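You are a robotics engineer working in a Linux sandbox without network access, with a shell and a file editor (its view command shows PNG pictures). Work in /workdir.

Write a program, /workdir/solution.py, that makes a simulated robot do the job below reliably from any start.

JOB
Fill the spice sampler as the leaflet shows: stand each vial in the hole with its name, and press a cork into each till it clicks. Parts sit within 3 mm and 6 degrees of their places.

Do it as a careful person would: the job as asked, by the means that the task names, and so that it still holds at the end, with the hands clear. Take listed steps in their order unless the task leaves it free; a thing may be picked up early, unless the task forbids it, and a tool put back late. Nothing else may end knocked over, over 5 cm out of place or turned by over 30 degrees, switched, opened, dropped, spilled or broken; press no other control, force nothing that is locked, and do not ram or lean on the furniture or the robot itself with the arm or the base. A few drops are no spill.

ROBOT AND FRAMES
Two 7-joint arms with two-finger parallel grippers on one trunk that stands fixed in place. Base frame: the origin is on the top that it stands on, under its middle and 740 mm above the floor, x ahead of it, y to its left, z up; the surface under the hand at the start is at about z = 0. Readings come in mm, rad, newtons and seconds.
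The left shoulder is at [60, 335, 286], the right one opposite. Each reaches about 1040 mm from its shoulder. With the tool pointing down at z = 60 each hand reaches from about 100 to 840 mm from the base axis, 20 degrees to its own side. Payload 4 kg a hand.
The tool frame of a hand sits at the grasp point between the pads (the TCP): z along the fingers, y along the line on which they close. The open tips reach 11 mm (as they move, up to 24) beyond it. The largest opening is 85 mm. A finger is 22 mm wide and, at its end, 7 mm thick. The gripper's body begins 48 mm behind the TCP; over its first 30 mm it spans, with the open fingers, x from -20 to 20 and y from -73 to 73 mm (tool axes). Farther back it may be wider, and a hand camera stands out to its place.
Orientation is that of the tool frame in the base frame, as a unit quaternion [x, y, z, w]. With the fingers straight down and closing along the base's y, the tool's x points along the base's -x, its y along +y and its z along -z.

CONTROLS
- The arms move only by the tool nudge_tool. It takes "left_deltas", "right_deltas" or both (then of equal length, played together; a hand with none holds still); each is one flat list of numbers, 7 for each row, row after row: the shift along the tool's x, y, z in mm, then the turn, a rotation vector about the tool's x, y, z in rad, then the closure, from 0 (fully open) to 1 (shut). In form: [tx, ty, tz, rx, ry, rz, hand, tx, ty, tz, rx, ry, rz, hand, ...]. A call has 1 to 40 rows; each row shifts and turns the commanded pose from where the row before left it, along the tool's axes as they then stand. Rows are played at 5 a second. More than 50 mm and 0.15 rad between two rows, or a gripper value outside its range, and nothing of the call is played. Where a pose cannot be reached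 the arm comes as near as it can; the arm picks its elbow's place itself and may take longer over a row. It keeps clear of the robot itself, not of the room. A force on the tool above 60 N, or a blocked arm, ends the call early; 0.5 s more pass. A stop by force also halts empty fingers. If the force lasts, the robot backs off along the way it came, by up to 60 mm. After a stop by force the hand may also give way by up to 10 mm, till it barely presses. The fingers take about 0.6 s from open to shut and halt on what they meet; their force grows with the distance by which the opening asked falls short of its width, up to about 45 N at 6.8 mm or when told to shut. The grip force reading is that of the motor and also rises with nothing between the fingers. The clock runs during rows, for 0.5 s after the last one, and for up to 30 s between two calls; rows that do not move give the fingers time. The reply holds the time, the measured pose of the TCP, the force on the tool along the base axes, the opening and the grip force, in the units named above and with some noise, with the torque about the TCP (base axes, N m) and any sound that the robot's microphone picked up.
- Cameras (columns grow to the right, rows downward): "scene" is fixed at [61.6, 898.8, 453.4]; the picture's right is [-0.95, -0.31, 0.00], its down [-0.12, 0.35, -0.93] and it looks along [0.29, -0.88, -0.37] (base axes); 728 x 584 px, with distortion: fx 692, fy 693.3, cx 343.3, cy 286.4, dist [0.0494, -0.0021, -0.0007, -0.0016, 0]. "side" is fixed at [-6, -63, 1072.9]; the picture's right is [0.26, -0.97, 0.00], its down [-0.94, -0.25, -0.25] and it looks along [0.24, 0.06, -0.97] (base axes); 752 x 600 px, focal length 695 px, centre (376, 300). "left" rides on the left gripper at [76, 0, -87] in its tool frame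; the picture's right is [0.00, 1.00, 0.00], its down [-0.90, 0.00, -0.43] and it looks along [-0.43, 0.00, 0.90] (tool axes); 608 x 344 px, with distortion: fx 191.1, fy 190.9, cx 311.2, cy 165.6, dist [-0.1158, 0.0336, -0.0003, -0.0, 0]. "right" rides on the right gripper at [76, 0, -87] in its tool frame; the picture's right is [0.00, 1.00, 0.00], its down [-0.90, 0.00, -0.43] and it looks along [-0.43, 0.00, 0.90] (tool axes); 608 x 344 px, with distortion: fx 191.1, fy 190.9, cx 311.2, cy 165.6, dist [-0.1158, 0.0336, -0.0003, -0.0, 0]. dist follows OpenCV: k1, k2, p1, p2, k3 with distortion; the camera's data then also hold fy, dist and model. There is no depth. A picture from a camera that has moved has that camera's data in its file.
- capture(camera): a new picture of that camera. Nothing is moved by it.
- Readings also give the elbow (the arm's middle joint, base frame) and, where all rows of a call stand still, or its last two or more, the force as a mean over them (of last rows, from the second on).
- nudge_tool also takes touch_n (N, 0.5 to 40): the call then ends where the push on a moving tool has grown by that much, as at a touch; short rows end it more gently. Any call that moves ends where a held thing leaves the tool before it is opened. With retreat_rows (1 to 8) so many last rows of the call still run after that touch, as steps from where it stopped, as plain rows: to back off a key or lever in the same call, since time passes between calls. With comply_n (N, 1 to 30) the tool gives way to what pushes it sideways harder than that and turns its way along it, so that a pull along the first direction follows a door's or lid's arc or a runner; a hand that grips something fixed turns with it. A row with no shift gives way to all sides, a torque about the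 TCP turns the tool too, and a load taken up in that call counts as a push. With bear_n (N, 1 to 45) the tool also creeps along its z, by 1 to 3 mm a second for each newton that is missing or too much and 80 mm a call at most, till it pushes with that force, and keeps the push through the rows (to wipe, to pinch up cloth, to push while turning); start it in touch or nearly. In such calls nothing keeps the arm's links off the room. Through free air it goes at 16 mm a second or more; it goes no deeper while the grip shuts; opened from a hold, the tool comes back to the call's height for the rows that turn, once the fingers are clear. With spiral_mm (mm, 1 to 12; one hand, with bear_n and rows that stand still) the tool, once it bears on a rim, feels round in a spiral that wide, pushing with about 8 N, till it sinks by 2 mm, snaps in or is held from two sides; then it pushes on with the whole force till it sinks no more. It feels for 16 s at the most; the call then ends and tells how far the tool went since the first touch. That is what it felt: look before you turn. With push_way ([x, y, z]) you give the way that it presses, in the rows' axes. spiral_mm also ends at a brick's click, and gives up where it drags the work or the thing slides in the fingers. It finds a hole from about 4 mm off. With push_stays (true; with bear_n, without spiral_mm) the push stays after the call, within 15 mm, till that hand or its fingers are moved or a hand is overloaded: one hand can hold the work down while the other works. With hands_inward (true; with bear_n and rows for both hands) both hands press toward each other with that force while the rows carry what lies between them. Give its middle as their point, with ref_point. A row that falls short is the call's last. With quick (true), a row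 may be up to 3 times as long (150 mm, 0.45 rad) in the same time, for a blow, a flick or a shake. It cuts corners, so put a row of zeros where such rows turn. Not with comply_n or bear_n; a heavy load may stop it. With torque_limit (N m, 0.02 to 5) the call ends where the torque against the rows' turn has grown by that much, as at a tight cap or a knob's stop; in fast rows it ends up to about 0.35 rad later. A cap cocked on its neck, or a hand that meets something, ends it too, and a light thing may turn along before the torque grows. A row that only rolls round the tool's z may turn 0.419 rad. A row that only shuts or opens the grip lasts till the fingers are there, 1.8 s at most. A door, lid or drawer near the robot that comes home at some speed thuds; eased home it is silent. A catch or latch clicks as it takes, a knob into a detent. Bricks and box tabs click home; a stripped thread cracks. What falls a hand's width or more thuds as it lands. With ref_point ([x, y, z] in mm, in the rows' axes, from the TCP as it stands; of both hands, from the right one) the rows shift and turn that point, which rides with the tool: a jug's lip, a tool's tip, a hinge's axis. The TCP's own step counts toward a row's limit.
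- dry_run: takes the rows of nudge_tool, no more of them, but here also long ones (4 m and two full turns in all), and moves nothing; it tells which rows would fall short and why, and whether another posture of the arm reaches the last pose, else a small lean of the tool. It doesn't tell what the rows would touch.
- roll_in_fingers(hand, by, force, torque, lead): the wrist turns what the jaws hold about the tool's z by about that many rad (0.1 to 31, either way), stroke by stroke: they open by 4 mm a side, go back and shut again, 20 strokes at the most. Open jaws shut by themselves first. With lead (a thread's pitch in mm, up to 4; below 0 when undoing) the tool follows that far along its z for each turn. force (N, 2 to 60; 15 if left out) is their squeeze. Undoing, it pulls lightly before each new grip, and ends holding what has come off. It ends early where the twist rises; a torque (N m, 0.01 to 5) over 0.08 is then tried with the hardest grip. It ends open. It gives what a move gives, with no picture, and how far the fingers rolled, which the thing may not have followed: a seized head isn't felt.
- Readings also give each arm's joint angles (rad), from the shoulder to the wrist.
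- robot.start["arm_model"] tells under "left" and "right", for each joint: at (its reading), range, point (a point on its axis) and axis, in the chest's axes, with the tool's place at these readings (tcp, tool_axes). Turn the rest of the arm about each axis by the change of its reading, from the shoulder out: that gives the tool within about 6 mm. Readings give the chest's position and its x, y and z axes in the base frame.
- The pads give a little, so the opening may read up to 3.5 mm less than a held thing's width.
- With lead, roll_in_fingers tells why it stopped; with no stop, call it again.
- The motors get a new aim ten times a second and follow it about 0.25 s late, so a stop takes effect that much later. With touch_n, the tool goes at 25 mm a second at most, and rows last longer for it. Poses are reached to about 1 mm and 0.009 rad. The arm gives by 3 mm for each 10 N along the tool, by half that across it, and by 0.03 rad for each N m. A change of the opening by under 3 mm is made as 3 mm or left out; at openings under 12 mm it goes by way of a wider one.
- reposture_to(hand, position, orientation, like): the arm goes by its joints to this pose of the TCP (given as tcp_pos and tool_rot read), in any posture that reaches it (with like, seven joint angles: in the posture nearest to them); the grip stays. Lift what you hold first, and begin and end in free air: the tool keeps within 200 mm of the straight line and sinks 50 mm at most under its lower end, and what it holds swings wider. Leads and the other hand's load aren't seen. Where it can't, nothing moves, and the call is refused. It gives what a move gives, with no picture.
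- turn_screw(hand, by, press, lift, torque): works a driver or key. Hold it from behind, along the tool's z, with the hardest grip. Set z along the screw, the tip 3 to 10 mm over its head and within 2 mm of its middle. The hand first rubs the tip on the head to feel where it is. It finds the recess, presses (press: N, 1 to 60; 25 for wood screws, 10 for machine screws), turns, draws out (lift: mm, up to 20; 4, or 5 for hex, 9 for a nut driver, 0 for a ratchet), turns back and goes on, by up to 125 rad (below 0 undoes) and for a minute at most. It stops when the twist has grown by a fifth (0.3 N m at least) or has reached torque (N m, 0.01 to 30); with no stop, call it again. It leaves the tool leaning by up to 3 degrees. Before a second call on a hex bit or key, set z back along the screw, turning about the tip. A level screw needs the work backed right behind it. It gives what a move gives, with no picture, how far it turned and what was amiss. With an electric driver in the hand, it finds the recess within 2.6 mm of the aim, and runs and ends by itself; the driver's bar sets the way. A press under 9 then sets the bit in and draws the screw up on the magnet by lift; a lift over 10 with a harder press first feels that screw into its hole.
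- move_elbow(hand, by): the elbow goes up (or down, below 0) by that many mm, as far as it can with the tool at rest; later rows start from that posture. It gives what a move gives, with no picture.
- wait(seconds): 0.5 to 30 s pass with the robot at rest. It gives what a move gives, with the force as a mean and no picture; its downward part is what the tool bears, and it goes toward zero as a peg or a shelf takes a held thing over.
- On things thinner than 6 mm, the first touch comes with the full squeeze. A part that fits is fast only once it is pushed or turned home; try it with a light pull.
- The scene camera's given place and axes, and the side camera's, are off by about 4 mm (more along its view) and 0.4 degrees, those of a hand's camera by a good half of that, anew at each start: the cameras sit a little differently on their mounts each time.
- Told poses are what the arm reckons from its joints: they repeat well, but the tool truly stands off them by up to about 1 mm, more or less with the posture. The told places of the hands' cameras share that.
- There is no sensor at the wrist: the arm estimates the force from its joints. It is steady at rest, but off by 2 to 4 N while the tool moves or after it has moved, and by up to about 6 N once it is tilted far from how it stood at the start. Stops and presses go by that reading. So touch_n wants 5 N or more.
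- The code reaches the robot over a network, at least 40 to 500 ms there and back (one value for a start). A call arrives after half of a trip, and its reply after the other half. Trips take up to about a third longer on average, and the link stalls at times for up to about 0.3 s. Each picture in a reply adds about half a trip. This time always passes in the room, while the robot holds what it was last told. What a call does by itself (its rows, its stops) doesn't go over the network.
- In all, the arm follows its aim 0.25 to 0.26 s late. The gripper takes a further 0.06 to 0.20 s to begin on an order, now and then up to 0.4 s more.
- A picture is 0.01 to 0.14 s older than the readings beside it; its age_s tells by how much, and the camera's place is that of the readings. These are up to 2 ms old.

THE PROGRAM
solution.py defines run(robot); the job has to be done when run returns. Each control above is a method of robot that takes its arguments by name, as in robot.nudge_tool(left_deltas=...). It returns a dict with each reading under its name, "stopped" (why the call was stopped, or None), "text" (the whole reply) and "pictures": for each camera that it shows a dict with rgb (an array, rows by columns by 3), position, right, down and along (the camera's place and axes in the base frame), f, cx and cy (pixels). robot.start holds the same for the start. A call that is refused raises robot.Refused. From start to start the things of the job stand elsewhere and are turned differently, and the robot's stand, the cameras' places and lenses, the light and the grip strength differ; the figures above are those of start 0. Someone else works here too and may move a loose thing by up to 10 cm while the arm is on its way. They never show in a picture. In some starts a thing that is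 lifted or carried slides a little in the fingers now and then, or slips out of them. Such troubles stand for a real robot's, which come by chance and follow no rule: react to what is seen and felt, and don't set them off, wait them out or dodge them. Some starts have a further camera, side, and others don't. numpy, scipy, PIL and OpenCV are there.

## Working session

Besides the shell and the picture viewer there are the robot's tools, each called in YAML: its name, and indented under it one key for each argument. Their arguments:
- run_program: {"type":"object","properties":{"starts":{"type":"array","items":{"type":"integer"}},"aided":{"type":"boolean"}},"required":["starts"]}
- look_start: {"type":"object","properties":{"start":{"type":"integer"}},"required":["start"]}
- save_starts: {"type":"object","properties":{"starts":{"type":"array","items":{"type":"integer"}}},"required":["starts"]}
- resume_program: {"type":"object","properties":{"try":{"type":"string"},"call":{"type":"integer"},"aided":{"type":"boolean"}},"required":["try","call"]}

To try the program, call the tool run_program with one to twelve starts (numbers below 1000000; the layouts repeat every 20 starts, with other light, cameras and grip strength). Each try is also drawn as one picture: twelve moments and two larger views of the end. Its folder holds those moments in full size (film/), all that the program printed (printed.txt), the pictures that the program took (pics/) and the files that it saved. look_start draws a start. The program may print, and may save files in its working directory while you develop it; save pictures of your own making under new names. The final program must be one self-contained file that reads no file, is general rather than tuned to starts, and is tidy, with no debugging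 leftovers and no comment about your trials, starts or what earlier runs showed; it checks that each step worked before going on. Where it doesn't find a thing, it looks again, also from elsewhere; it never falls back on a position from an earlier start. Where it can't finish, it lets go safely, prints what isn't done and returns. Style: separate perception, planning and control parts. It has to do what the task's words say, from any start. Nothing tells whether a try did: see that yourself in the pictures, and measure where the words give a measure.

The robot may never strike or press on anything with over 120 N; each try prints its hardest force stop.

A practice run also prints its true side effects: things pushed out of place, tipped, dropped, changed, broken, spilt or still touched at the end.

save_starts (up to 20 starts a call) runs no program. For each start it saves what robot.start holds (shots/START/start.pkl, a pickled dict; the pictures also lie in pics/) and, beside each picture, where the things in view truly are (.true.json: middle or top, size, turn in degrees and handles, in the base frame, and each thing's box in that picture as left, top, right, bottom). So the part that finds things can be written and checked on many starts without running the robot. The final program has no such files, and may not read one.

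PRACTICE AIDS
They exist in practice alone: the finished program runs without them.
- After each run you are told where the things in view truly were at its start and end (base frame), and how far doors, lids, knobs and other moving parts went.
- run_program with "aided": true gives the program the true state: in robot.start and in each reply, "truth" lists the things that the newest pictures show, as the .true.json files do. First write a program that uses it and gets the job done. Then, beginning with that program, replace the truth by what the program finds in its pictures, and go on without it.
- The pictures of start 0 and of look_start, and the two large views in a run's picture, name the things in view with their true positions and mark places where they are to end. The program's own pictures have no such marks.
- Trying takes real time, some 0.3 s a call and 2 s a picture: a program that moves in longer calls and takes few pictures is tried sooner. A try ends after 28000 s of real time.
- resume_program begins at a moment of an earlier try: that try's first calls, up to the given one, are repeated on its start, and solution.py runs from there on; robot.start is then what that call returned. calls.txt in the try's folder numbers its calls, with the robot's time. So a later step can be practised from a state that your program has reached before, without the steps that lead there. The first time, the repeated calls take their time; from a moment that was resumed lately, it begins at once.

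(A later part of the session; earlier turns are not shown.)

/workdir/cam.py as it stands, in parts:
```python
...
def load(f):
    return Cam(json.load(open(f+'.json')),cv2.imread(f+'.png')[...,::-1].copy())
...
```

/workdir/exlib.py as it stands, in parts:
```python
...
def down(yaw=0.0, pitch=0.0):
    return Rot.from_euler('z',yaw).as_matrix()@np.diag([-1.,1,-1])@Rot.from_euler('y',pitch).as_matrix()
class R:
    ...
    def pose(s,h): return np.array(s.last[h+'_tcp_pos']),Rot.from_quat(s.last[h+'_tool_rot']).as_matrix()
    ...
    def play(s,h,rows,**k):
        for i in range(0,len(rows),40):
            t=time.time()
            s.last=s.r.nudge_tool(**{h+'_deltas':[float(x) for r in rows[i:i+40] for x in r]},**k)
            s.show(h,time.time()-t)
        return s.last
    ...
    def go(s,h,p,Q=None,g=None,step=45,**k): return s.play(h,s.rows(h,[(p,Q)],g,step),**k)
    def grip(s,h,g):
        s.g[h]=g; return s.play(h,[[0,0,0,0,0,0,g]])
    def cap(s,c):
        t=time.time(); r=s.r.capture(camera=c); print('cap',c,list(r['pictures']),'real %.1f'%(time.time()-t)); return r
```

```bash
cd /workdir; cat src/10_view.py; cat t_rack.py; cat kintest.py
```

```text
# ======================================================================================
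# Perception
# ======================================================================================

class View:
    """One picture with its camera. The correction (a shift in mm and a turn in mrad, both in
    the camera's axes) makes up for how the camera sits on its mount."""

    def __init__(self, picture, correction=np.zeros(6), opening=85.0):
        self.rgb = np.asarray(picture["rgb"], np.float32)
        self.size = np.array(self.rgb.shape[1::-1])
        self.focal = np.array([picture["f"], picture.get("fy", picture["f"])], float)
        self.centre = np.array([picture["cx"], picture["cy"]], float)
        self.dist = np.asarray(picture.get("dist", np.zeros(5)), float)
        self.told_position = np.asarray(picture["position"], float)
        self.told_axes = np.array([picture["right"], picture["down"], picture["along"]], float)
        self.opening = opening
        self.position, self.axes = self._placed(correction)

    def _placed(self, correction):
        tilt = cv2.Rodrigues(np.asarray(correction[3:], float) / 1000)[0]
        return self.told_position + correction[:3] @ self.told_axes, tilt.T @ self.told_axes

    def corrected(self, correction):
        view = copy.copy(self)
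        view.position, view.axes = self._placed(correction)
        return view

    def project(self, points):
        local = (np.asarray(points, float) - self.position) @ self.axes.T
        depth = np.maximum(local[..., 2], 1.0)
        x, y = np.clip(local[..., 0] / depth, -5, 5), np.clip(local[..., 1] / depth, -5, 5)
        k1, k2, p1, p2, k3 = self.dist
        r2 = np.minimum(x * x + y * y, 6.0)
        gain = 1 + r2 * (k1 + r2 * (k2 + r2 * k3))
        bent = np.stack([x * gain + 2 * p1 * x * y + p2 * (r2 + 2 * x * x),
                         y * gain + 2 * p2 * x * y + p1 * (r2 + 2 * y * y)], axis=-1)
        return self.centre + self.focal * bent

    def on_level(self, pixels, z):
        """Where the rays through these pixels meet the level z."""
        pixels = np.asarray(pixels, float)
        matrix = np.array([[self.focal[0], 0, self.centre[0]], [0, self.focal[1], self.centre[1]], [0, 0, 1]])
        flat = cv2.undistortPointsIter(pixels.reshape(-1, 1, 2), matrix, self.dist, None, None,
                                       (cv2.TERM_CRITERIA_COUNT, 30, 0)).reshape(pixels.shape)
        rays = np.concatenate([flat, np.ones_like(flat[..., :1])], axis=-1) @ self.axes
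        return self.position + rays * ((z - self.position[2]) / np.minimum(rays[..., 2:], -1e-3))

    def inside(self, pixels, margin=2):
        return np.all((pixels >= margin) & (pixels < self.size - margin), axis=-1)

    def sample(self, pixels, image=None):
        image = self.rgb if image is None else image
        grid = np.asarray(pixels, np.float32).reshape(-1, pixels.shape[-2], 2)
        values = cv2.remap(image, grid, None, cv2.INTER_LINEAR, borderMode=cv2.BORDER_REPLICATE)
        return values.reshape(pixels.shape[:-1] + image.shape[2:])

    def paint(self, mask, points, grow=0):
        """Mark the picture of the convex body with these corners."""
        pairs = np.array(list(itertools.combinations(points, 2))) if len(points) <= 8 else None
        if pairs is not None:
            steps = np.linspace(0, 1, 9)[:, None, None]
            points = (pairs[:, 0] * (1 - steps) + pairs[:, 1] * steps).reshape(-1, 3)
        ahead = (points - self.position) @ self.axes[2] > 5
        if ahead.sum() > 2:
            hull = cv2.convexHull(np.round(self.project(points[ahead])).astype(np.int32))
            cv2.fillConvexPoly(mask, hull, 1)
            if grow:
                cv2.polylines(mask, [hull], True, 1, 2 * grow)
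        return mask

    def blank(self):
        return np.zeros(self.rgb.shape[:2], np.uint8)

    def hand_mask(self):
        """The pixels that the camera's own gripper covers."""
        mask = self.blank()
        x_axis = 0.904 * -self.told_axes[1] + 0.428 * -self.told_axes[2]
        z_axis = 0.428 * -self.told_axes[1] + 0.904 * self.told_axes[2]
        axes = np.column_stack([x_axis, self.told_axes[0], z_axis])
        origin = self.told_position - axes @ CAMERA_IN_TOOL
        for low, high in finger_boxes(self.opening):
            self.paint(mask, origin + box_corners(low, high) @ axes.T, grow=1)
        return mask.astype(bool)


def level_grid(x_span, y_span, z, step):
    x, y = np.meshgrid(np.arange(*x_span, step), np.arange(*y_span, step), indexing="ij")
    return np.stack([x, y, np.full_like(x, z)], axis=-1)


def mosaic(views, grid):
    """The colour that the views show at the grid's points; the nearer view counts more."""
    total, weight = np.zeros(grid.shape), np.zeros(grid.shape[:-1])
    for view in views:
        pixels = view.project(grid)
        seen = view.inside(pixels) & (view.sample(pixels, view.hand_mask().astype(np.float32)) < 0.01)
        share = seen * (300 / np.linalg.norm(grid - view.position, axis=-1)) ** 8
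        total += share[..., None] * view.sample(pixels)
        weight += share
    return (total / np.maximum(weight, 1e-12)[..., None]).astype(np.float32), weight > 0


def find_edges(view, image, points, outward, reach):
    """Look for a rise of the image's value across each model point, within reach pixels of it.

    Returns the pixels found, the directions across the edges and the rises."""
    pixels = view.project(points)
    across = unit(view.project(points + 0.1 * outward) - pixels)
    along = unit(view.project(points + 0.1 * np.cross(UP, outward)) - pixels)
    across = unit(across - along * np.sum(across * along, axis=-1, keepdims=True))
    steps = np.arange(-reach - 1, reach + 1.01, 0.5)
    profile = view.sample(pixels[:, None] + steps[:, None] * across[:, None], image)
    rise = profile[:, 3:] + profile[:, 2:-1] - profile[:, 1:-2] - profile[:, :-3]
    best = rise[:, 1:-1].argmax(axis=1) + 1
    before, peak, after = (rise[np.arange(len(rise)), best + k] for k in (-1, 0, 1))
    shift = steps[best] + 0.75 + 0.25 * (before - after) / np.minimum(before - 2 * peak + after, -1e-6)
    valid = (peak >= before) & (peak >= after) & view.inside(pixels, reach + 2)
    return pixels + np.where(valid, shift, 0)[:, None] * across, across, peak * valid


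# ---- The rack ------------------------------------------------------------------------

def rack_outline():
    """Points on the rims of the holes and of the labels, each with its outward direction."""
    angles = np.arange(24) * np.pi / 12
    ring = np.column_stack([np.cos(angles), np.sin(angles)])
    holes = [(HOLE_RADIUS * d + [0, Rack.hole_y(i)], d) for i in range(HOLES) for d in ring]
    labels = []
    for y in Rack.hole_y(np.arange(HOLES)):
        for side, x in zip((-1, 1), LABEL_SPAN_X):
            labels += [((x, y + along), (side, 0)) for along in np.linspace(-15, 15, 6)]
            labels += [((np.mean(LABEL_SPAN_X) + along, y + side * LABEL_HALF_WIDTH), (0, side))
                       for along in np.linspace(-6, 6, 4)]
    return np.array(holes, float), np.array(labels, float)


def rack_edges(view, rack, reach, hidden):
    """The rack's rims in a view: their places on the rack, their pixels, and the directions across."""
    found = []
    for outline, image in zip(rack_outline(), (view.rgb[..., 0], view.rgb.min(axis=2))):
        points = rack.to_base(outline[:, 0])
        outward = rack.to_base(outline[:, 0] + outline[:, 1]) - points
        pixels, across, rise = find_edges(view, np.ascontiguousarray(image), points, outward, reach)
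        good = (rise > 14) & (view.sample(pixels, hidden.astype(np.float32)) < 0.01)
        good &= unit(view.position - points)[:, 2] > 0.45
        found.append((outline[good, 0], pixels[good], across[good]))
    return [np.vstack(column) for column in zip(*found)]


def edge_misses(view, rack, edges, z=RACK_TOP):
    places, pixels, across = edges
    return np.sum((view.project(rack.to_base(places, z)) - pixels) * across, axis=1)


def find_rack(views):
    """Search the table for the row of dark holes with the labels beside it; None if it is not there."""
    step = 3.0
    grid = level_grid((40, 600), (-520, 520), RACK_TOP, step)
    colour, seen = mosaic(views, grid)
    logs = np.log(colour + 12)
    radius = np.hypot(*np.meshgrid(*[np.arange(-8, 9) * step] * 2))
    disc, ring = radius < 12, (radius > 17.5) & (radius < 23)
    dark = cv2.filter2D(logs[..., 0], -1, ring / ring.sum() - disc / disc.sum())
    whole = cv2.erode(seen.astype(np.uint8), np.ones((15, 15), np.uint8))
    holes = np.clip(dark, -0.3, 0.7) * whole
    patchy = cv2.blur(logs ** 2, (15, 15)) - cv2.blur(logs, (15, 15)) ** 2
    labels = np.minimum(np.sqrt(np.maximum(patchy[..., 1:].sum(axis=2), 0)), 0.6) * whole

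    best = (-np.inf, None)
    for yaw in np.radians(np.arange(-180, 180, 2.0)):
        score = 0
        for image, x in ((holes, 0.0), (labels, np.mean(LABEL_SPAN_X))):
            for dx, dy, _ in Rack(0, 0, yaw).to_base([(x, Rack.hole_y(i)) for i in range(HOLES)]) / step:
                score = score + np.roll(image, (-round(dx), -round(dy)), axis=(0, 1))
        cell = np.unravel_index(score.argmax(), score.shape)
        best = max(best, (score[cell], Rack(*grid[cell][:2], yaw)), key=lambda entry: entry[0])
    return best[1] if best[0] > 0.7 * HOLES else None


def calibrate(views, rack, correction):
    """Fit the rack's place and one hand camera's correction to several views of the rack.

    Returns both, and the share of the rims that were found where they should be."""
    state = np.concatenate([[rack.x, rack.y, rack.yaw], correction])
    hidden = [view.hand_mask() for view in views]
    for reach in (7, 5, 3, 2, 1.5):
        edges = [rack_edges(view.corrected(state[3:]), Rack(*state[:3]), reach, mask)
                 for view, mask in zip(views, hidden)]

        def misses(s):
            fits = [edge_misses(view.corrected(s[3:]), Rack(*s[:3]), e) for view, e in zip(views, edges)]
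            return np.concatenate(fits + [s[3:] / 12])

        fit = least_squares(misses, state, loss="cauchy", f_scale=0.25 * reach, x_scale="jac")
        state = fit.x
    share = np.sum(np.abs(fit.fun) < 0.6) / (len(views) * sum(map(len, rack_outline())))
    return replace(rack, x=state[0], y=state[1], yaw=state[2]), state[3:], share


def refit_rack(view, rack, hidden):
    """The rack as this very view shows it: it takes up the small errors of the arm's own reckoning."""
    state = np.array([rack.x, rack.y, rack.yaw])
    for reach in (3, 1.5):
        edges = rack_edges(view, Rack(*state), reach, hidden)
        if len(edges[0]) < 30:
            return rack

        def misses(s):
            return np.append(edge_misses(view, Rack(*s), edges), (s[2] - rack.yaw) * 500)

        state = least_squares(misses, state, loss="cauchy", f_scale=0.4, x_scale="jac").x
    if np.hypot(state[0] - rack.x, state[1] - rack.y) > 3:
        return rack
    return replace(rack, x=state[0], y=state[1], yaw=state[2])


def read_labels(views, rack):
    """The name beside each hole, told by its label's colour."""
    spots = np.array(list(itertools.product((-8.5, -7.5, 7.5, 8.5), np.linspace(-18, 18, 13))))
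    margins = np.array([(x, y) for x in (LABEL_SPAN_X[0] - 1, LABEL_SPAN_X[1] + 1) for y in range(-150, 151, 6)])
    places = np.array([spots + [np.mean(LABEL_SPAN_X), Rack.hole_y(i)] for i in range(HOLES)])
    colours = np.median([np.median(mosaic([view], rack.to_base(places))[0], axis=1) for view in views], axis=0)
    white = np.percentile(mosaic(views, rack.to_base(margins)[None])[0][0], 80, axis=0)
    seen = np.log(colours / white * 225 + 20)
    printed = np.log(np.array(list(NAME_COLOURS.values())) + 20.0)
    gap = seen[:, None] - printed[None]
    shade = gap.mean(axis=2, keepdims=True)
    _, order = linear_sum_assignment(np.sum((gap - 0.6 * shade) ** 2, axis=2))
    return tuple(list(NAME_COLOURS)[k] for k in order)

import solution as S, glob, json, cv2, numpy as np, time, pickle
np.set_printoptions(precision=3,suppress=True,linewidth=160)
def pic(f):
    d=json.load(open(f[:-4]+'.json')); d['rgb']=cv2.imread(f)[...,::-1]; return d
if __name__=='__main__':
  for h in('left','right'):
    vs=[S.View(pic(f)) for f in sorted(glob.glob(f'runs/003_start0/pics/*_{h}.png'))[1:9]]
    t=time.time(); r=S.find_rack(vs[:2]); print(r,time.time()-t)
    t=time.time(); print(S.calibrate(vs,r,np.zeros(6)),time.time()-t)
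    r,c,_=S.calibrate([vs[0],vs[2],vs[7]],r,np.zeros(6)); print(r,c,_)
    print(S.read_labels([v.corrected(c) for v in vs[:2]],r))
  for s in range(20):
    st=pickle.load(open(f'shots/{s}/start.pkl','rb'))
    print(s,S.find_rack([S.View(st['pictures'][h]) for h in S.HANDS]))
  o=[]
  for f,w in(('runs/004_start0/pics/005_left.png',55.1),('runs/004_start0/pics/010_left.png',30),('runs/002_start0/pics/008_left.png',85)):
    v=S.View(pic(f),np.array([1.2,1.09,-8,-3.5,-.4,-1.3]),w); im=v.rgb.copy(); im[v.hand_mask(),0]+=60; o.append(im)
  cv2.imwrite('v/a.png',np.hstack(o)[...,::-1])
import pickle,re,numpy as np
from scipy.spatial.transform import Rotation as Rot
np.set_printoptions(precision=3,suppress=True,linewidth=160)
st=pickle.load(open('shots/0/start.pkl','rb'))
class K:
    def __init__(s,m):
        s.at=np.array(m['at']);s.P=np.array(m['point'])+[0,0,286];s.A=np.array(m['axis']);s.t=np.array(m['tcp'])+[0,0,286];s.R=np.array(m['tool_axes']).T
    def fk(s,q):
        R=np.eye(3);t=np.zeros(3);P=[];A=[]
        for p,a,d in zip(s.P,s.A,q-s.at):
            P.append(R@p+t);A.append(R@a); r=Rot.from_rotvec(a*d).as_matrix(); t=t+R@(p-r@p); R=R@r
        return R@s.t+t,R@s.R,np.array(P),np.array(A)
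    def follow(s,q,p1,R1,w=np.ones(7)):
        p0,R0,_,_=s.fk(q); rv=Rot.from_matrix(R0.T@R1).as_rotvec()
        for f in list(np.linspace(0,1,30))+[1,1]:
            p,R,P,A=s.fk(q); J=np.r_[np.cross(A,p-P).T/1000,A.T]*w
            e=np.r_[(p0+f*(p1-p0)-p)/1000,Rot.from_matrix(R0@Rot.from_rotvec(rv*f).as_matrix()@R.T).as_rotvec()]
            q=q+w*(J.T@np.linalg.solve(J@J.T+1e-5*np.eye(6),e))
        return q
for run in ('004','002'):
  q={h:np.array(st[h+'_joint angles']) for h in('left','right')}
  for l in open(f'runs/{run}_start0/printed.txt'):
    m=re.match(r't=.* (left|right) pos (\[.*?\]) rot (\[.*?\]).* q (\[.*?\])',l)
    if not m: continue
    h=m[1];p,r,q1=(np.array(eval(m[i])) for i in(2,3,4)); k=K(st['arm_model'][h])
    if np.abs(q1-q[h]).max()>.25: print(h,p,'fkerr',(k.fk(q1)[0]-p).round(1),q1,'pred-true',k.follow(q[h],p,Rot.from_quat(r).as_matrix())-q1)
    q[h]=q1
```

```bash
cd /workdir; cat exlib.py; cat pr.sh; cat mont.py; python3 -c "
import pickle
s=pickle.load(open('shots/0/start.pkl','rb'))
print(s.keys())
import pprint
pprint.pprint(s['arm_model'])
"; cat shots/0/pics/*side*.true.json | head -c 2500
```

```text
import numpy as np, pickle, time
from scipy.spatial.transform import Rotation as Rot
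np.set_printoptions(precision=2,suppress=True,linewidth=160)
def down(yaw=0.0, pitch=0.0):
    return Rot.from_euler('z',yaw).as_matrix()@np.diag([-1.,1,-1])@Rot.from_euler('y',pitch).as_matrix()
class R:
    def __init__(s,robot):
        s.r=robot; s.last=robot.start; s.g={'left':0.,'right':0.}; s.n=0
    def pose(s,h): return np.array(s.last[h+'_tcp_pos']),Rot.from_quat(s.last[h+'_tool_rot']).as_matrix()
    def rows(s,h,way,g=None,step=45,rstep=0.14):
        p,Rm=s.pose(h); out=[]
        if g is not None: s.g[h]=g
        for q,Q in way:
            q=np.array(q,float); Q=Rm if Q is None else Q
            rv=Rot.from_matrix(Rm.T@Q).as_rotvec()
            n=max(1,int(np.ceil(max(np.linalg.norm(q-p)/step,np.linalg.norm(rv)/rstep))))
            d=(q-p)/n
            for i in range(n):
                out.append([*(Rm.T@d),*(rv/n),s.g[h]]); Rm=Rm@Rot.from_rotvec(rv/n).as_matrix()
            p=q
        return out
    def play(s,h,rows,**k):
        for i in range(0,len(rows),40):
            t=time.time()
            s.last=s.r.nudge_tool(**{h+'_deltas':[float(x) for r in rows[i:i+40] for x in r]},**k)
            s.show(h,time.time()-t)
        return s.last
    def show(s,h,t=0):
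        L=s.last
        print(f"t={L['time_s']} real {t:.1f} {h} pos {L[h+'_tcp_pos']} rot {L[h+'_tool_rot']} F {L[h+'_contact_force']} T {L[h+'_wrist_torque']} w {L[h+'_width']} g {L[h+'_grip_force']} q {L[h+'_joint angles']} stop {L['stopped']} pics {list(L.get('pictures',{}))}")
        extra=[l for l in L['text'].split('\n') if not l.startswith(("left joints","right joints",'left_','right_','chest','time_s'))]
        if extra: print('     |',extra)
    def go(s,h,p,Q=None,g=None,step=45,**k): return s.play(h,s.rows(h,[(p,Q)],g,step),**k)
    def grip(s,h,g):
        s.g[h]=g; return s.play(h,[[0,0,0,0,0,0,g]])
    def cap(s,c):
        t=time.time(); r=s.r.capture(camera=c); print('cap',c,list(r['pictures']),'real %.1f'%(time.time()-t)); return r
grep -v '^cap' $1/printed.txt | sed -E 's/real [0-9.]+ //; s/ T \[[^]]*\]//; s/ pics \[\]//; s/ stop None//; s/ rot \[[^]]*\]//; s/ stop stopped.*//' | cut -c1-${2:-260}
import sys,cv2,numpy as np
def mont(files,cols,out,scale=1.0,label=True):
    ims=[cv2.imread(f) for f in files]
    h=max(i.shape[0] for i in ims); w=max(i.shape[1] for i in ims)
    rows=(len(ims)+cols-1)//cols
    W,H=int(w*scale),int(h*scale)
    M=np.zeros((rows*H,cols*W,3),np.uint8)
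    for k,(f,i) in enumerate(zip(files,ims)):
        i=cv2.resize(i,None,fx=scale,fy=scale,interpolation=cv2.INTER_AREA if scale<1 else cv2.INTER_CUBIC)[:H,:W]
        if label: cv2.putText(i,f[-32:],(3,12),0,0.4,(0,255,255),1)
        M[k//cols*H:k//cols*H+i.shape[0],k%cols*W:k%cols*W+i.shape[1]]=i
    cv2.imwrite(out,M)
if __name__=='__main__':
    mont(sys.argv[4:],int(sys.argv[2]),sys.argv[1],float(sys.argv[3]))
dict_keys(['stopped', 'text', 'time_s', 'left_tcp_pos', 'left_tool_rot', 'left_contact_force', 'left_wrist_torque', 'left_width', 'left_grip_force', 'left_joint angles', 'left_elbow', 'right_tcp_pos', 'right_tool_rot', 'right_contact_force', 'right_wrist_torque', 'right_width', 'right_grip_force', 'right_joint angles', 'right_elbow', 'chest position', 'chest axes', 'pictures', 'arm_model'])
{'left': {'at': [-0.02478, 0.28117, -0.58608, 1.531, 0.15603, 1.37864, 2.56808],
          'axis': [[0.0, 0.0, -1.0],
                   [-0.0248, 0.9997, 0.0],
                   [0.2775, 0.0069, 0.9607],
                   [0.5105, 0.8461, -0.1535],
                   [0.8243, -0.5323, -0.1928],
                   [0.5423, 0.8402, -0.001],
                   [-0.0021, 0.0001, -1.0]],
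          'point': [[60.0, 330.0, -128.3],
                    [59.9, 335.4, 0.0],
                    [118.1, 343.2, 202.1],
                    [173.2, 339.3, 405.2],
                    [341.8, 222.9, 366.0],
                    [429.0, 166.4, 345.6],
                    [428.5, 166.2, 178.2]],
          'range': [[-3.05433, 3.05433],
                    [-2.19911, 2.19911],
                    [-3.05433, 3.05433],
                    [0.03491, 2.53073],
                    [-3.05433, 3.05433],
                    [-2.04204, 2.04204],
                    [-3.05433, 3.05433]],
          'slides': [False, False, False, False, False, False, False],
          'tcp': [428.2, 166.3, 36.1],
          'tool_axes': [[-1.0, -0.0003, 0.0021],
                        [-0.0003, 1.0, 0.0001],
                        [-0.0021, 0.0001, -1.0]]},
 'right': {'at': [-0.16685,
                  0.31137,
                  -0.77545,
                  1.55055,
                  0.21904,
                  1.37061,
                  2.5138],
           'axis': [[0.0, 0.0, 1.0],
                    [0.166, 0.9861, 0.0],
                    [-0.3021, 0.0509, -0.9519],
                    [-0.5386, 0.8149, 0.2144],
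                    [-0.7925, -0.5763, 0.1995],
                    [-0.5879, 0.809, 0.0016],
                    [0.0015, -0.0009, 1.0]],
           'point': [[60.0, -330.0, -128.3],
                     [59.1, -335.3, 0.0],
                     [121.6, -352.3, 200.3],
                     [181.7, -357.8, 401.9],
                     [343.5, -232.5, 361.7],
                     [427.3, -171.3, 340.6],
                     [427.0, -171.0, 173.1]],
           'range': [[-3.05433, 3.05433],
                     [-2.19911, 2.19911],
                     [-3.05433, 3.05433],
                     [0.03491, 2.53073],
                     [-3.05433, 3.05433],
                     [-2.04204, 2.04204],
                     [-3.05433, 3.05433]],
           'slides': [False, False, False, False, False, False, False],
           'tcp': [426.7, -170.9, 31.1],
           'tool_axes': [[-1.0, -0.0007, 0.0015],
                         [-0.0007, 1.0, 0.0009],
                         [-0.0015, 0.0009, -1.0]]}}
{"time_s": 0.0, "things": [{"name": "fennel vial", "centre": [419.0, 153.0, 44.0], "size": [30.0, 30.0, 88.0], "yaw": -19.0, "tilt": 0, "foot_top_z": [0.0, 88.0], "box": [299, 155, 323, 195]}, {"name": "cardamom vial", "centre": [242.0, 404.0, 44.0], "size": [30.0, 30.0, 88.0], "yaw": 4.0, "tilt": 0, "foot_top_z": [0.0, 88.0], "box": [105, 220, 143, 256]}, {"name": "cacao vial", "centre": [515.0, 432.0, 44.0], "size": [30.0, 30.0, 88.0], "yaw": -49.0, "tilt": 0, "foot_top_z": [0.0, 88.0], "box": [148, 60, 182, 105]}, {"name": "hibiscus vial", "centre": [432.0, 74.0, 44.0], "size": [30.0, 30.0, 88.0], "yaw": 126.0, "tilt": 0, "foot_top_z": [0.0, 88.0], "box": [351, 160, 371, 200]}, {"name": "cinnamon vial", "centre": [265.0, 106.0, 44.0], "size": [30.0, 30.0, 88.0], "yaw": -144.0,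 "tilt": 0, "foot_top_z": [0.0, 88.0], "box": [300, 255, 325, 290]}, {"name": "chilli vial", "centre": [471.0, 340.0, 44.0], "size": [30.0, 30.0, 88.0], "yaw": 154.0, "tilt": 0, "foot_top_z": [0.0, 88.0], "box": [195, 98, 225, 140]}, {"name": "pea flower vial", "centre": [394.0, 221.0, 44.0], "size": [30.0, 30.0, 88.0], "yaw": -98.0, "tilt": 0, "foot_top_z": [0.0, 88.0], "box": [252, 160, 279, 199]}, {"name": "vial cork", "centre": [432.0, -248.0, 13.0], "size": [32.0, 32.0, 25.0], "yaw": -80.0, "tilt": 0, "foot_top_z": [0.0, 25.0], "box": [545, 225, 567, 246]}, {"name": "vial cork", "centre": [575.0, -196.0, 13.0], "size": [32.0, 32.0, 25.0], "yaw": -153.0, "tilt": 0, "foot_top_z": [0.0, 25.0], "box": [532, 139, 552, 160]}, {"name": "vial cork", "centre": [214.0, -205.0, 13.0], "size": [32.0, 32.0, 25.0], "yaw": 141.0, "tilt": 0, "foot_top_z": [0.0, 25.0], "box": [489, 348, 511, 370]}, {"name": "vial cork", "centre": [465.0, -358.0, 13.0], "size": [32.0, 32.0, 25.0], "yaw": -173.0, "tilt": 0, "foot_top_z": [0.0, 25.0], "box": [616, 223, 639, 244]}, {"name": "vial cork", "centre": [393.0, -31.0, 13.0], "size": [32.0, 32.0, 25.0], "yaw": 167.0, "tilt": 0, "foot_top_z": [0.0, 25.0], "box": [408, 214, 429, 235]}, {"name": "vial cork", "centre": [391.0, -348.0, 13.0], "size": [32.0, 32.0, 25.0], "yaw": 58.0, "tilt": 0, "foot_top_z": [0.0, 25.0], "box": [602, 264, 625, 286]}, {"name": "vial cork", "centre": [212.0, -369.0, 13.0], "size": [32.0, 32.0, 25.0], "yaw": 49.0, "tilt": 0, "foot_top_z": [0.0, 25.0], "box": [594, 377, 618, 399]}, {"name": "leaflet", "centre": [635.0, 75.0, 133.0], "size": [420.0, 193.0, 265.0], "yaw": -86.0, "tilt": 0, "foot_top_z": [0.0, 265.0], "box": [259, 0, 
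```

View /workdir/start0/pics/000_scene.png

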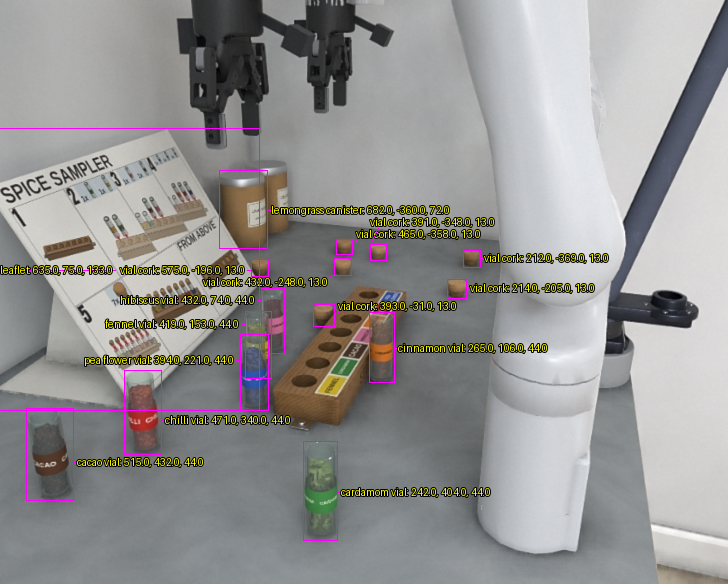

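```bash
cd /workdir; ls runs/00*/pics | head -100; python3 mont.py v/a.png 2 1.3 runs/004_start0/pics/005_left.png runs/004_start0/pics/010_left.png runs/003_start0/pics/002_left.png shots/0/pics/*right.png; python3 - <<'E'
import json,glob,numpy as np
for s in range(20):
    T={}
    L=[]
    for f in glob.glob(f'shots/{s}/pics/*.true.json'):
        for t in json.load(open(f))['things']:
            T[(t['name'],tuple(t['centre']))]=t
    print(s,len(T),' '.join(f"{k[0][:4]}({k[1][0]:.0f},{k[1][1]:.0f})" for k in T))
E
```

```text
runs/002_start0/pics:
000_left.json
000_left.png
000_right.json
000_right.png
000_scene.json
000_scene.png
000_side.json
000_side.png
003_left.json
003_left.png
006_left.json
006_left.png
008_left.json
008_left.png
010_left.json
010_left.png
013_left.json
013_left.png
015_left.json
015_left.png
017_left.json
017_left.png
020_left.json
020_left.png
021_scene.json
021_scene.png
023_left.json
023_left.png
025_right.json
025_right.png
028_right.json
028_right.png
030_right.json
030_right.png
032_right.json
032_right.png
035_right.json
035_right.png
037_scene.json
037_scene.png

runs/003_start0/pics:
000_left.json
000_left.png
000_right.json
000_right.png
000_scene.json
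000_scene.png
000_side.json
000_side.png
003_left.json
003_left.png
006_left.json
006_left.png
008_left.json
008_left.png
011_left.json
011_left.png
013_left.json
013_left.png
015_left.json
015_left.png
018_left.json
018_left.png
020_left.json
020_left.png
039_left.json
039_left.png
041_left.json
041_left.png
048_right.json
048_right.png
051_right.json
051_right.png
055_right.json
055_right.png
058_right.json
058_right.png
062_right.json
062_right.png
065_right.json
065_right.png
069_right.json
069_right.png
073_right.json
073_right.png
077_right.json
077_right.png

runs/004_start0/pics:
000_left.json
000_left.png
000_right.json
000_right.png
000_scene.json
000_scene.png
000_side.json
000_side.png
005_left.json
0 16 fenn(419,153) card(242,404) caca(515,432) hibi(432,74) cinn(265,106) chil(471,340) pea (394,221) vial(432,-248) vial(575,-196) vial(214,-205) vial(465,-358) vial(393,-31) vial(391,-348) vial(212,-369) leaf(635,75) lemo(682,-360)
1 15 fenn(240,301) card(350,297) caca(407,466) hibi(136,308) cinn(235,634) chil(166,585) pea (426,332) vial(195,176) vial(134,172) vial(423,-109) vial(340,-12) vial(337,116) vial(167,-146) vial(381,-257) leaf(588,110)
2 16 fenn(381,95) card(462,286) caca(424,24) hibi(267,249) cinn(386,229) chil(285,339) pea (478,230) vial(408,-82) vial(405,-149) vial(255,-146) vial(408,-352) vial(391,-283) vial(444,-428) vial(245,-246) lemo(682,-410) leaf(638,10)
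3 15 fenn(390,23) card(419,-123) caca(211,37) hibi(404,97) cinn(422,-40) chil(472,114) pea (424,219) vial(265,-266) vial(188,-122) vial(239,-30) vial(282,-423) vial(456,-251) vial(256,-518) vial(344,-365) leaf(638,-40)
4 15 fenn(339,247) card(266,172) caca(219,252) hibi(201,320) cinn(385,-180) chil(99,155) pea (372,155) vial(466,-177) vial(257,-75) vial(388,-551) vial(219,-338) vial(582,-452) vial(485,-8) vial(477,-270) leaf(633,-31)
5 15 fenn(313,270) card(313,351) caca(274,154) hibi(188,217) cinn(139,119) chil(371,44) pea (435,195) vial(151,-326) vial(207,-375) vial(377,-315) vial(469,-387) vial(402,-71) vial(339,-230) vial(185,-197) leaf(566,-111)
6 16 fenn(246,298) card(333,174) caca(403,181) hibi(339,60) cinn(210,207) chil(332,265) pea (186,26) vial(143,-169) vial(335,7) vial(408,0) vial(173,-287) vial(379,-94) vial(435,-107) vial(428,-165) leaf(595,47) lemo(632,-360)
7 15 fenn(281,252) card(237,-54) caca(373,234) hibi(169,145) cinn(202,246) chil(433,310) pea (418,369) vial(460,-391) vial(442,-127) vial(130,-272) vial(443,-213) vial(157,29) vial(297,-313) vial(354,-450) leaf(638,-40)
8 15 fenn(134,276) card(402,209) caca(83,206) hibi(326,-114) cinn(25,251) chil(160,424) pea (490,259) vial(70,-78) vial(380,-71) vial(332,47) vial(437,-338) vial(294,-316) vial(295,-28) vial(152,-155) leaf(544,8)
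9 15 fenn(491,387) card(275,317) caca(257,94) hibi(219,35) cinn(210,354) chil(271,172) pea (562,287) vial(402,-80) vial(240,-84) vial(175,-306) vial(418,-403) vial(392,170) vial(438,-460) vial(412,-280) leaf(617,-3)
10 15 fenn(425,267) card(394,-129) caca(491,327) hibi(496,116) cinn(353,395) chil(485,-33) pea (263,46) vial(432,-252) vial(394,-414) vial(483,-127) vial(126,-161) vial(480,-419) vial(207,60) vial(189,-222) leaf(644,-21)
11 15 fenn(221,431) card(388,-174) caca(383,530) hibi(139,247) cinn(198,309) chil(446,385) pea (483,133) vial(463,-206) vial(173,-183) vial(553,-219) vial(441,35) vial(413,-309) vial(383,69) vial(268,-193) leaf(630,67)
12 16 fenn(500,37) card(323,183) caca(234,284) hibi(441,-89) cinn(478,106) chil(380,-10) pea (436,7) vial(406,-151) vial(489,-517) vial(230,-318) vial(335,-493) vial(481,-192) vial(393,-240) vial(406,-416) leaf(638,-90) lemo(682,-510)
13 16 fenn(110,119) card(413,233) caca(377,485) hibi(352,248) cinn(137,30) chil(207,395) pea (232,252) vial(140,-58) vial(360,-288) vial(414,-379) vial(237,-344) vial(386,-102) vial(443,20) vial(211,123) leaf(592,57) lemo(632,-360)
14 16 fenn(165,11) card(157,85) caca(334,265) hibi(163,273) cinn(253,201) chil(259,434) pea (449,245) vial(440,-455) vial(153,-91) vial(311,60) vial(339,-384) vial(299,-129) vial(374,-522) vial(206,-390) leaf(522,-30) lemo(582,-460)
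15 16 fenn(263,206) card(312,-101) caca(374,155) hibi(152,10) cinn(283,-6) chil(235,354) pea (378,323) vial(138,-232) vial(250,-430) vial(311,-231) vial(194,-369) vial(340,-466) vial(318,-564) vial(319,-332) leaf(505,-132) lemo(582,-510)
16 16 fenn(351,328) card(234,381) caca(118,251) hibi(205,322) cinn(374,394) chil(213,221) pea (191,159) vial(345,-382) vial(216,-376) vial(217,-497) vial(397,-140) vial(357,-69) vial(306,-201) vial(134,-240) leaf(542,-1) lemo(582,-460)
17 16 fenn(445,-95) card(415,-169) caca(112,-2) hibi(552,255) cinn(342,265) chil(128,103) pea (443,171) vial(331,-352) vial(493,-273) vial(213,-179) vial(536,-442) vial(389,4) vial(429,-334) vial(418,-235) lemo(682,-460) leaf(642,-20)
18 15 fenn(315,367) card(98,68) caca(146,226) hibi(54,157) cinn(340,16) chil(172,282) pea (208,443) vial(236,-401) vial(405,-333) vial(607,-270) vial(388,-57) vial(378,-189) vial(408,63) vial(486,-245) leaf(597,28)
19 16 fenn(135,210) card(433,77) caca(341,321) hibi(342,256) cinn(297,411) chil(488,452) pea (219,467) vial(135,-218) vial(98,-133) vial(267,-241) vial(344,49) vial(202,-30) vial(382,-165) vial(426,-263) leaf(589,46) lemo(632,-360)[ WARN:0@0.019] global loadsave.cpp:275 findDecoder imread_('runs/003_start0/pics/002_left.png'): can't open/read file: check file path/integrity
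Traceback (most recent call last):
  File "/workdir/mont.py", line 14, in <module>
    mont(sys.argv[4:],int(sys.argv[2]),sys.argv[1],float(sys.argv[3]))
    ~~~~^^^^^^^^^^^^^^^^^^^^^^^^^^^^^^^^^^^^^^^^^^^^^^^^^^^^^^^^^^^^^^
  File "/workdir/mont.py", line 4, in mont
    h=max(i.shape[0] for i in ims); w=max(i.shape[1] for i in ims)
  File "/workdir/mont.py", line 4, in <genexpr>
    h=max(i.shape[0] for i in ims); w=max(i.shape[1] for i in ims)
          ^^^^^^^
AttributeError: 'NoneType' object has no attribute 'shape'
```

View /workdir/v/a.png

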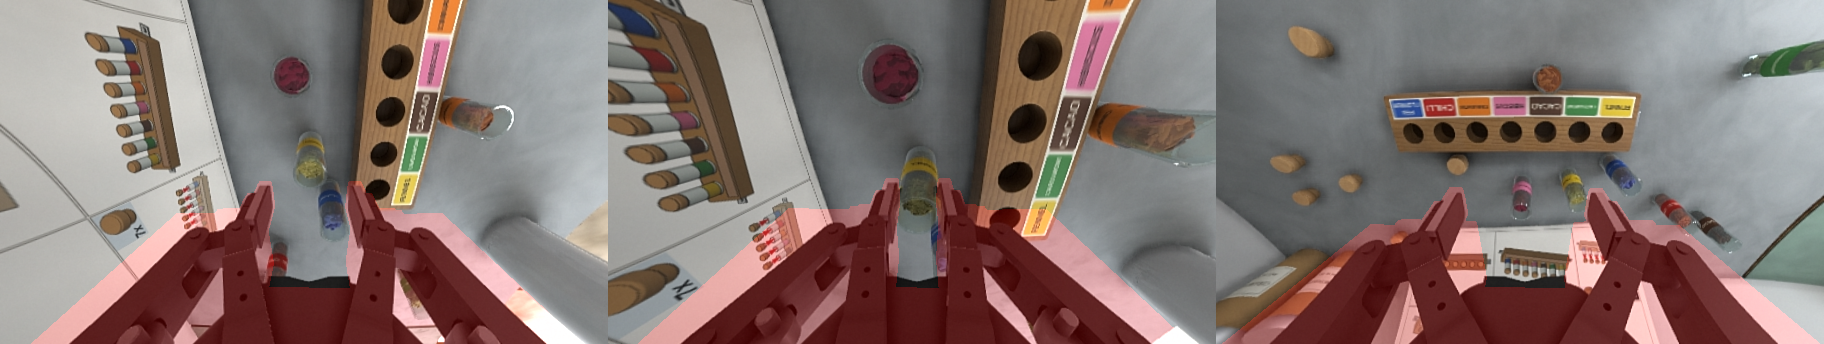

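```bash
cd /workdir; sh pr.sh runs/004_start0 200 | tail -32; cat runs/004_start0/calls.txt | cut -c1-100 | tail -40; sh pr.sh runs/005_start0 200 | tail -22;  cat runs/005_start0/calls.txt | cut -c1-100 | tail -30
```

```text
t=15.6 left pos [330.0, 0.4, 219.4] F [0.0, 1.5, 0.3] w 30.0 g 44.9 q [0.604, 0.394, -0.38, 1.693, 0.155, 1.084, 0.545]
     | ['left hand out of reach, approached as far as the arm can: row 1']
[195.0, 244.0, 675.0]
t=17.5 left pos [333.3, 196.8, 220.5] F [0.3, 1.5, 0.7] w 30.0 g 44.4 q [0.18, 0.113, -0.302, 2.051, 0.047, 0.981, 1.061]
t=20.2 left pos [334.5, 195.9, 126.4] F [1.4, 1.7, 2.0] w 30.0 g 44.2 q [0.25, 0.3, -0.241, 2.217, 0.115, 0.634, 1.002]
t=22.2 left pos [333.8, 195.8, 119.4] F [-0.4, -0.4, 1.2] w 30.0 g 44.5 q [0.255, 0.318, -0.237, 2.227, 0.124, 0.607, 0.993]
     | ["stopped in row 4 (left hand): the force on the tool changed by as much as was asked; the commanded pose now lies on the row's line, as far along as the tool got"]
t=24.0 left pos [334.0, 195.8, 119.4] F [-0.1, -0.4, 0.7] w 30.0 g 44.7 q [0.255, 0.318, -0.237, 2.227, 0.124, 0.607, 0.993]
[{'name': 'fennel vial', 'centre': [334.0, 195.0, 78.0], 'size': [30.0, 30.0, 88.0], 'yaw': -19.0, 'tilt': 1, 'foot_top_z': [34.0, 123.0]}]
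t=41.9 left pos [330.7, 198.2, 119.2] F [-1.8, 2.7, 8.8] w 30.0 g 44.3 q [0.244, 0.309, -0.251, 2.243, 0.134, 0.595, 0.993]
     | ['the left tool went since the first touch: [-3.5, 2.4, -0.3]']
[{'name': 'fennel vial', 'centre': [331.0, 198.0, 78.0], 'size': [30.0, 30.0, 88.0], 'yaw': -20.0, 'tilt': 0, 'foot_top_z': [34.0, 122.0]}]
t=44.7 left pos [329.6, 197.6, 118.8] F [-0.6, 1.3, -0.5] w 50.8 g 0.1 q [0.241, 0.312, -0.251, 2.238, 0.124, 0.604, 0.99]
[{'name': 'fennel vial', 'centre': [364.0, 324.0, 15.0], 'size': [30.0, 30.0, 88.0], 'yaw': -2.0, 'tilt': 90, 'foot_top_z': [-5.0, 36.0]}]
t=46.2 left pos [331.8, 196.1, 157.0] F [0.0, 1.5, -0.2] w 50.8 g 0.0 q [0.229, 0.229, -0.272, 2.173, 0.098, 0.75, 1.009]
t=48.1 left pos [334.1, 197.2, 250.2] F [-0.5, 1.1, 0.5] w 50.8 g 0.0 q [0.183, 0.073, -0.281, 1.983, 0.023, 1.089, 1.098]
t=51.0 left pos [399.5, 448.9, 280.0] F [-0.1, 0.0, 0.4] w 50.8 g 0.1 q [-0.812, 0.199, -0.565, 1.761, 0.112, 1.215, 2.349]
t=54.9 right pos [432.2, -248.8, 121.1] F [-0.7, -0.4, 0.0] w 55.1 g 0.1 q [-0.035, 0.457, -0.332, 1.99, 0.218, 0.728, 1.147]
t=56.7 right pos [431.4, -247.6, 37.1] F [-0.1, 0.8, -0.4] w 55.1 g 0.1 q [0.042, 0.635, -0.241, 2.065, 0.314, 0.476, 1.051]
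t=58.8 right pos [431.6, -247.8, 37.4] F [-0.2, 0.8, -0.4] w 0.0 g 35.5 q [0.042, 0.634, -0.241, 2.066, 0.314, 0.475, 1.051]
t=61.2 right pos [432.0, -248.0, 220.4] F [-0.2, 0.3, -0.2] w 0.0 g 35.6 q [-0.099, 0.297, -0.4, 1.834, 0.133, 1.035, 1.216]
t=64.2 right pos [333.0, 196.8, 220.1] F [-0.3, 0.5, -0.3] w 0.0 g 36.2 q [0.906, 0.789, -0.422, 1.016, 0.297, 1.393, 0.307]
t=66.0 right pos [332.9, 196.5, 145.7] F [0.2, -0.4, -0.1] w 0.0 g 36.1 q [0.901, 0.843, -0.403, 1.161, 0.323, 1.194, 0.278]
Traceback (most recent call last):
  File "solution.py", line 69, in run
    c=[t['centre'] for t in x['truth'] if 'cork' in t['name'] and t['centre'][2]>60][0]
      ~~~~~~~~~~~~~~~~~~~~~~~~~~~~~~~~~~~~~~~~~~~~~~~~~~~~~~~~~~~~~~~~~~~~~~~~~~~~~~^^^
IndexError: list index out of range
1 2.1 s nudge_tool
2 5.3 s nudge_tool
3 6.5 s nudge_tool
4 6.8 s capture
5 8.2 s nudge_tool
6 8.5 s capture
7 10.5 s nudge_tool
8 10.8 s capture
9 12.4 s nudge_tool
10 12.7 s capture
11 14.5 s nudge_tool
12 15.6 s move_elbow
13 17.5 s nudge_tool
14 17.9 s capture
15 20.2 s nudge_tool
16 20.5 s capture
17 22.2 s nudge_tool
18 22.6 s capture
19 24.0 s wait
20 24.3 s capture
21 41.9 s nudge_tool
22 42.2 s capture
23 44.7 s nudge_tool
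24 45.0 s capture
25 46.2 s nudge_tool
26 46.5 s capture
27 48.1 s nudge_tool
28 51.0 s nudge_tool
29 54.9 s nudge_tool
30 55.2 s capture
31 56.7 s nudge_tool
32 57.0 s capture
33 58.8 s nudge_tool
34 59.1 s capture
35 61.2 s nudge_tool
36 64.2 s nudge_tool
37 64.5 s capture
38 66.0 s nudge_tool
39 66.3 s capture
     | ["stopped in row 9 (right hand): the force on the tool changed by as much as was asked; the commanded pose now lies on the row's line, as far along as the tool got"]
   truth [('fennel vial', [334.0, 204.0, 52.0], 0)]
offset (0, 0)
t=85.5 right pos [335.0, 203.5, 136.8] F [0.9, 0.8, 0.6] w 0.0 g 35.9 q [0.918, 0.866, -0.377, 1.133, 0.302, 1.194, 0.29]
   truth [('fennel vial', [334.0, 204.0, 52.0], 0)]
t=89.0 right pos [333.7, 203.4, 115.7] F [0.9, -1.2, -1.6] w 0.0 g 34.9 q [0.92, 0.89, -0.37, 1.159, 0.309, 1.147, 0.281]
     | ["stopped in row 11 (right hand): the force on the tool changed by as much as was asked; the commanded pose now lies on the row's line, as far along as the tool got"]
   truth [('fennel vial', [334.0, 204.0, 53.0], 0)]
t=91.8 right pos [334.6, 204.5, 112.6] F [0.5, -2.6, 10.8] w 0.0 g 35.0 q [0.922, 0.895, -0.367, 1.155, 0.311, 1.145, 0.281]
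   truth [('fennel vial', [335.0, 204.0, 52.0], 0)]
t=94.7 right pos [334.7, 204.9, 112.6] F [0.1, -4.5, 18.9] w 0.0 g 35.2 q [0.922, 0.894, -0.367, 1.159, 0.312, 1.138, 0.278]
   truth [('fennel vial', [335.0, 205.0, 52.0], 0)]
t=97.5 right pos [334.9, 205.2, 112.6] F [-1.4, -9.3, 30.1] w 0.0 g 35.0 q [0.923, 0.895, -0.367, 1.157, 0.312, 1.14, 0.279]
   truth [('fennel vial', [335.0, 205.0, 52.0], 1)]
t=100.4 right pos [335.2, 205.3, 112.6] F [-3.7, -13.7, 45.0] w 0.0 g 34.9 q [0.922, 0.895, -0.367, 1.157, 0.312, 1.14, 0.281]
   truth [('fennel vial', [335.0, 205.0, 52.0], 1)]
t=102.9 right pos [334.8, 205.7, 112.1] F [0.3, -0.1, 0.2] w 51.5 g 0.1 q [0.925, 0.897, -0.365, 1.152, 0.311, 1.145, 0.281]
t=104.2 right pos [333.5, 201.5, 140.3] F [-0.2, -0.5, -0.3] w 51.5 g 0.1 q [0.922, 0.86, -0.372, 1.134, 0.3, 1.203, 0.29]
   truth [('fennel vial', [335.0, 204.0, 52.0], 0)]
t=106.7 right pos [334.3, 204.1, 249.8] F [0.9, 0.6, -0.8] w 51.5 g 0.1 q [0.937, 0.789, -0.387, 0.906, 0.265, 1.491, 0.332]
t=115.0 right pos [399.9, -250.2, 250.4] F [1.2, 1.1, -0.1] w 51.5 g 0.0 q [-0.003, 0.173, -0.269, 1.869, 0.052, 1.101, 2.854]
t=126.8 right pos [300.2, 0.2, 250.1] F [0.3, -1.1, -1.1] w 51.5 g 0.0 q [0.991, 0.293, 0.072, 1.7, -0.024, 1.15, -0.913]
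53 70.8 s capture
54 73.7 s nudge_tool
55 74.0 s capture
56 75.5 s nudge_tool
57 75.8 s capture
58 78.7 s nudge_tool
59 79.0 s capture
60 80.5 s nudge_tool
61 80.8 s capture
62 83.7 s nudge_tool
63 84.0 s capture
64 85.5 s nudge_tool
65 85.8 s capture
66 89.0 s nudge_tool
67 89.2 s capture
68 91.8 s nudge_tool
69 92.1 s capture
70 94.7 s nudge_tool
71 95.0 s capture
72 97.5 s nudge_tool
73 97.8 s capture
74 100.4 s nudge_tool
75 100.7 s capture
76 102.9 s nudge_tool
77 104.2 s nudge_tool
78 104.5 s capture
79 105.0 s capture
80 106.7 s nudge_tool
81 115.0 s reposture_to
82 126.8 s reposture_to
```

```bash
cd /workdir; cat exlib.py > solution.py; cat >> solution.py <<'E'
def run(robot):
    r=R(robot); h='right'; Q=down(-np.pi/2)
    r.g[h]=0.4
    print(r.pose(h))
    Q=r.pose(h)[1]; yaw=np.arctan2(-Q[0,1],Q[1,1]); print(yaw); Q=down(yaw)
    r.go(h,[400,-250,250],Q)
    def tr(c='right'):
        x=r.cap(c); T=[(t['name'],t['centre'],t['tilt']) for t in x['truth'] if 'cork' in t['name'] or 'fennel' in t['name']]; return T
    for attempt in range(3):
        T=tr(); print(T)
        c=min([t[1] for t in T if 'cork' in t[0] and t[2]==0 and t[1][2]<20],key=lambda c:np.hypot(c[0]-465,c[1]+358))
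        r.go(h,[c[0],c[1],100],Q,g=0.35); tr()
        r.go(h,[c[0],c[1],38],Q); tr()
        r.grip(h,1); tr()
        r.go(h,[c[0],c[1],200],Q)
        if r.last['right_width']>25: break
        r.grip(h,.35)
    r.go(h,[334.5,204,200],Q); tr()
    r.go(h,[334.5,204,142],Q); print(tr())
    r.go(h,[334.5,204,110],Q,step=4,touch_n=6); print(tr())
    for f in (10,18,26,35,45):
        r.play(h,[[0,0,0,0,0,0,1]]*6,bear_n=f); print(tr())
    r.grip(h,0.4); print(tr())
    r.play(h,[[0,0,-20,0,0,0,.4]]*3); print(tr())
    r.cap('scene')
E
```

```text
(no output)
```

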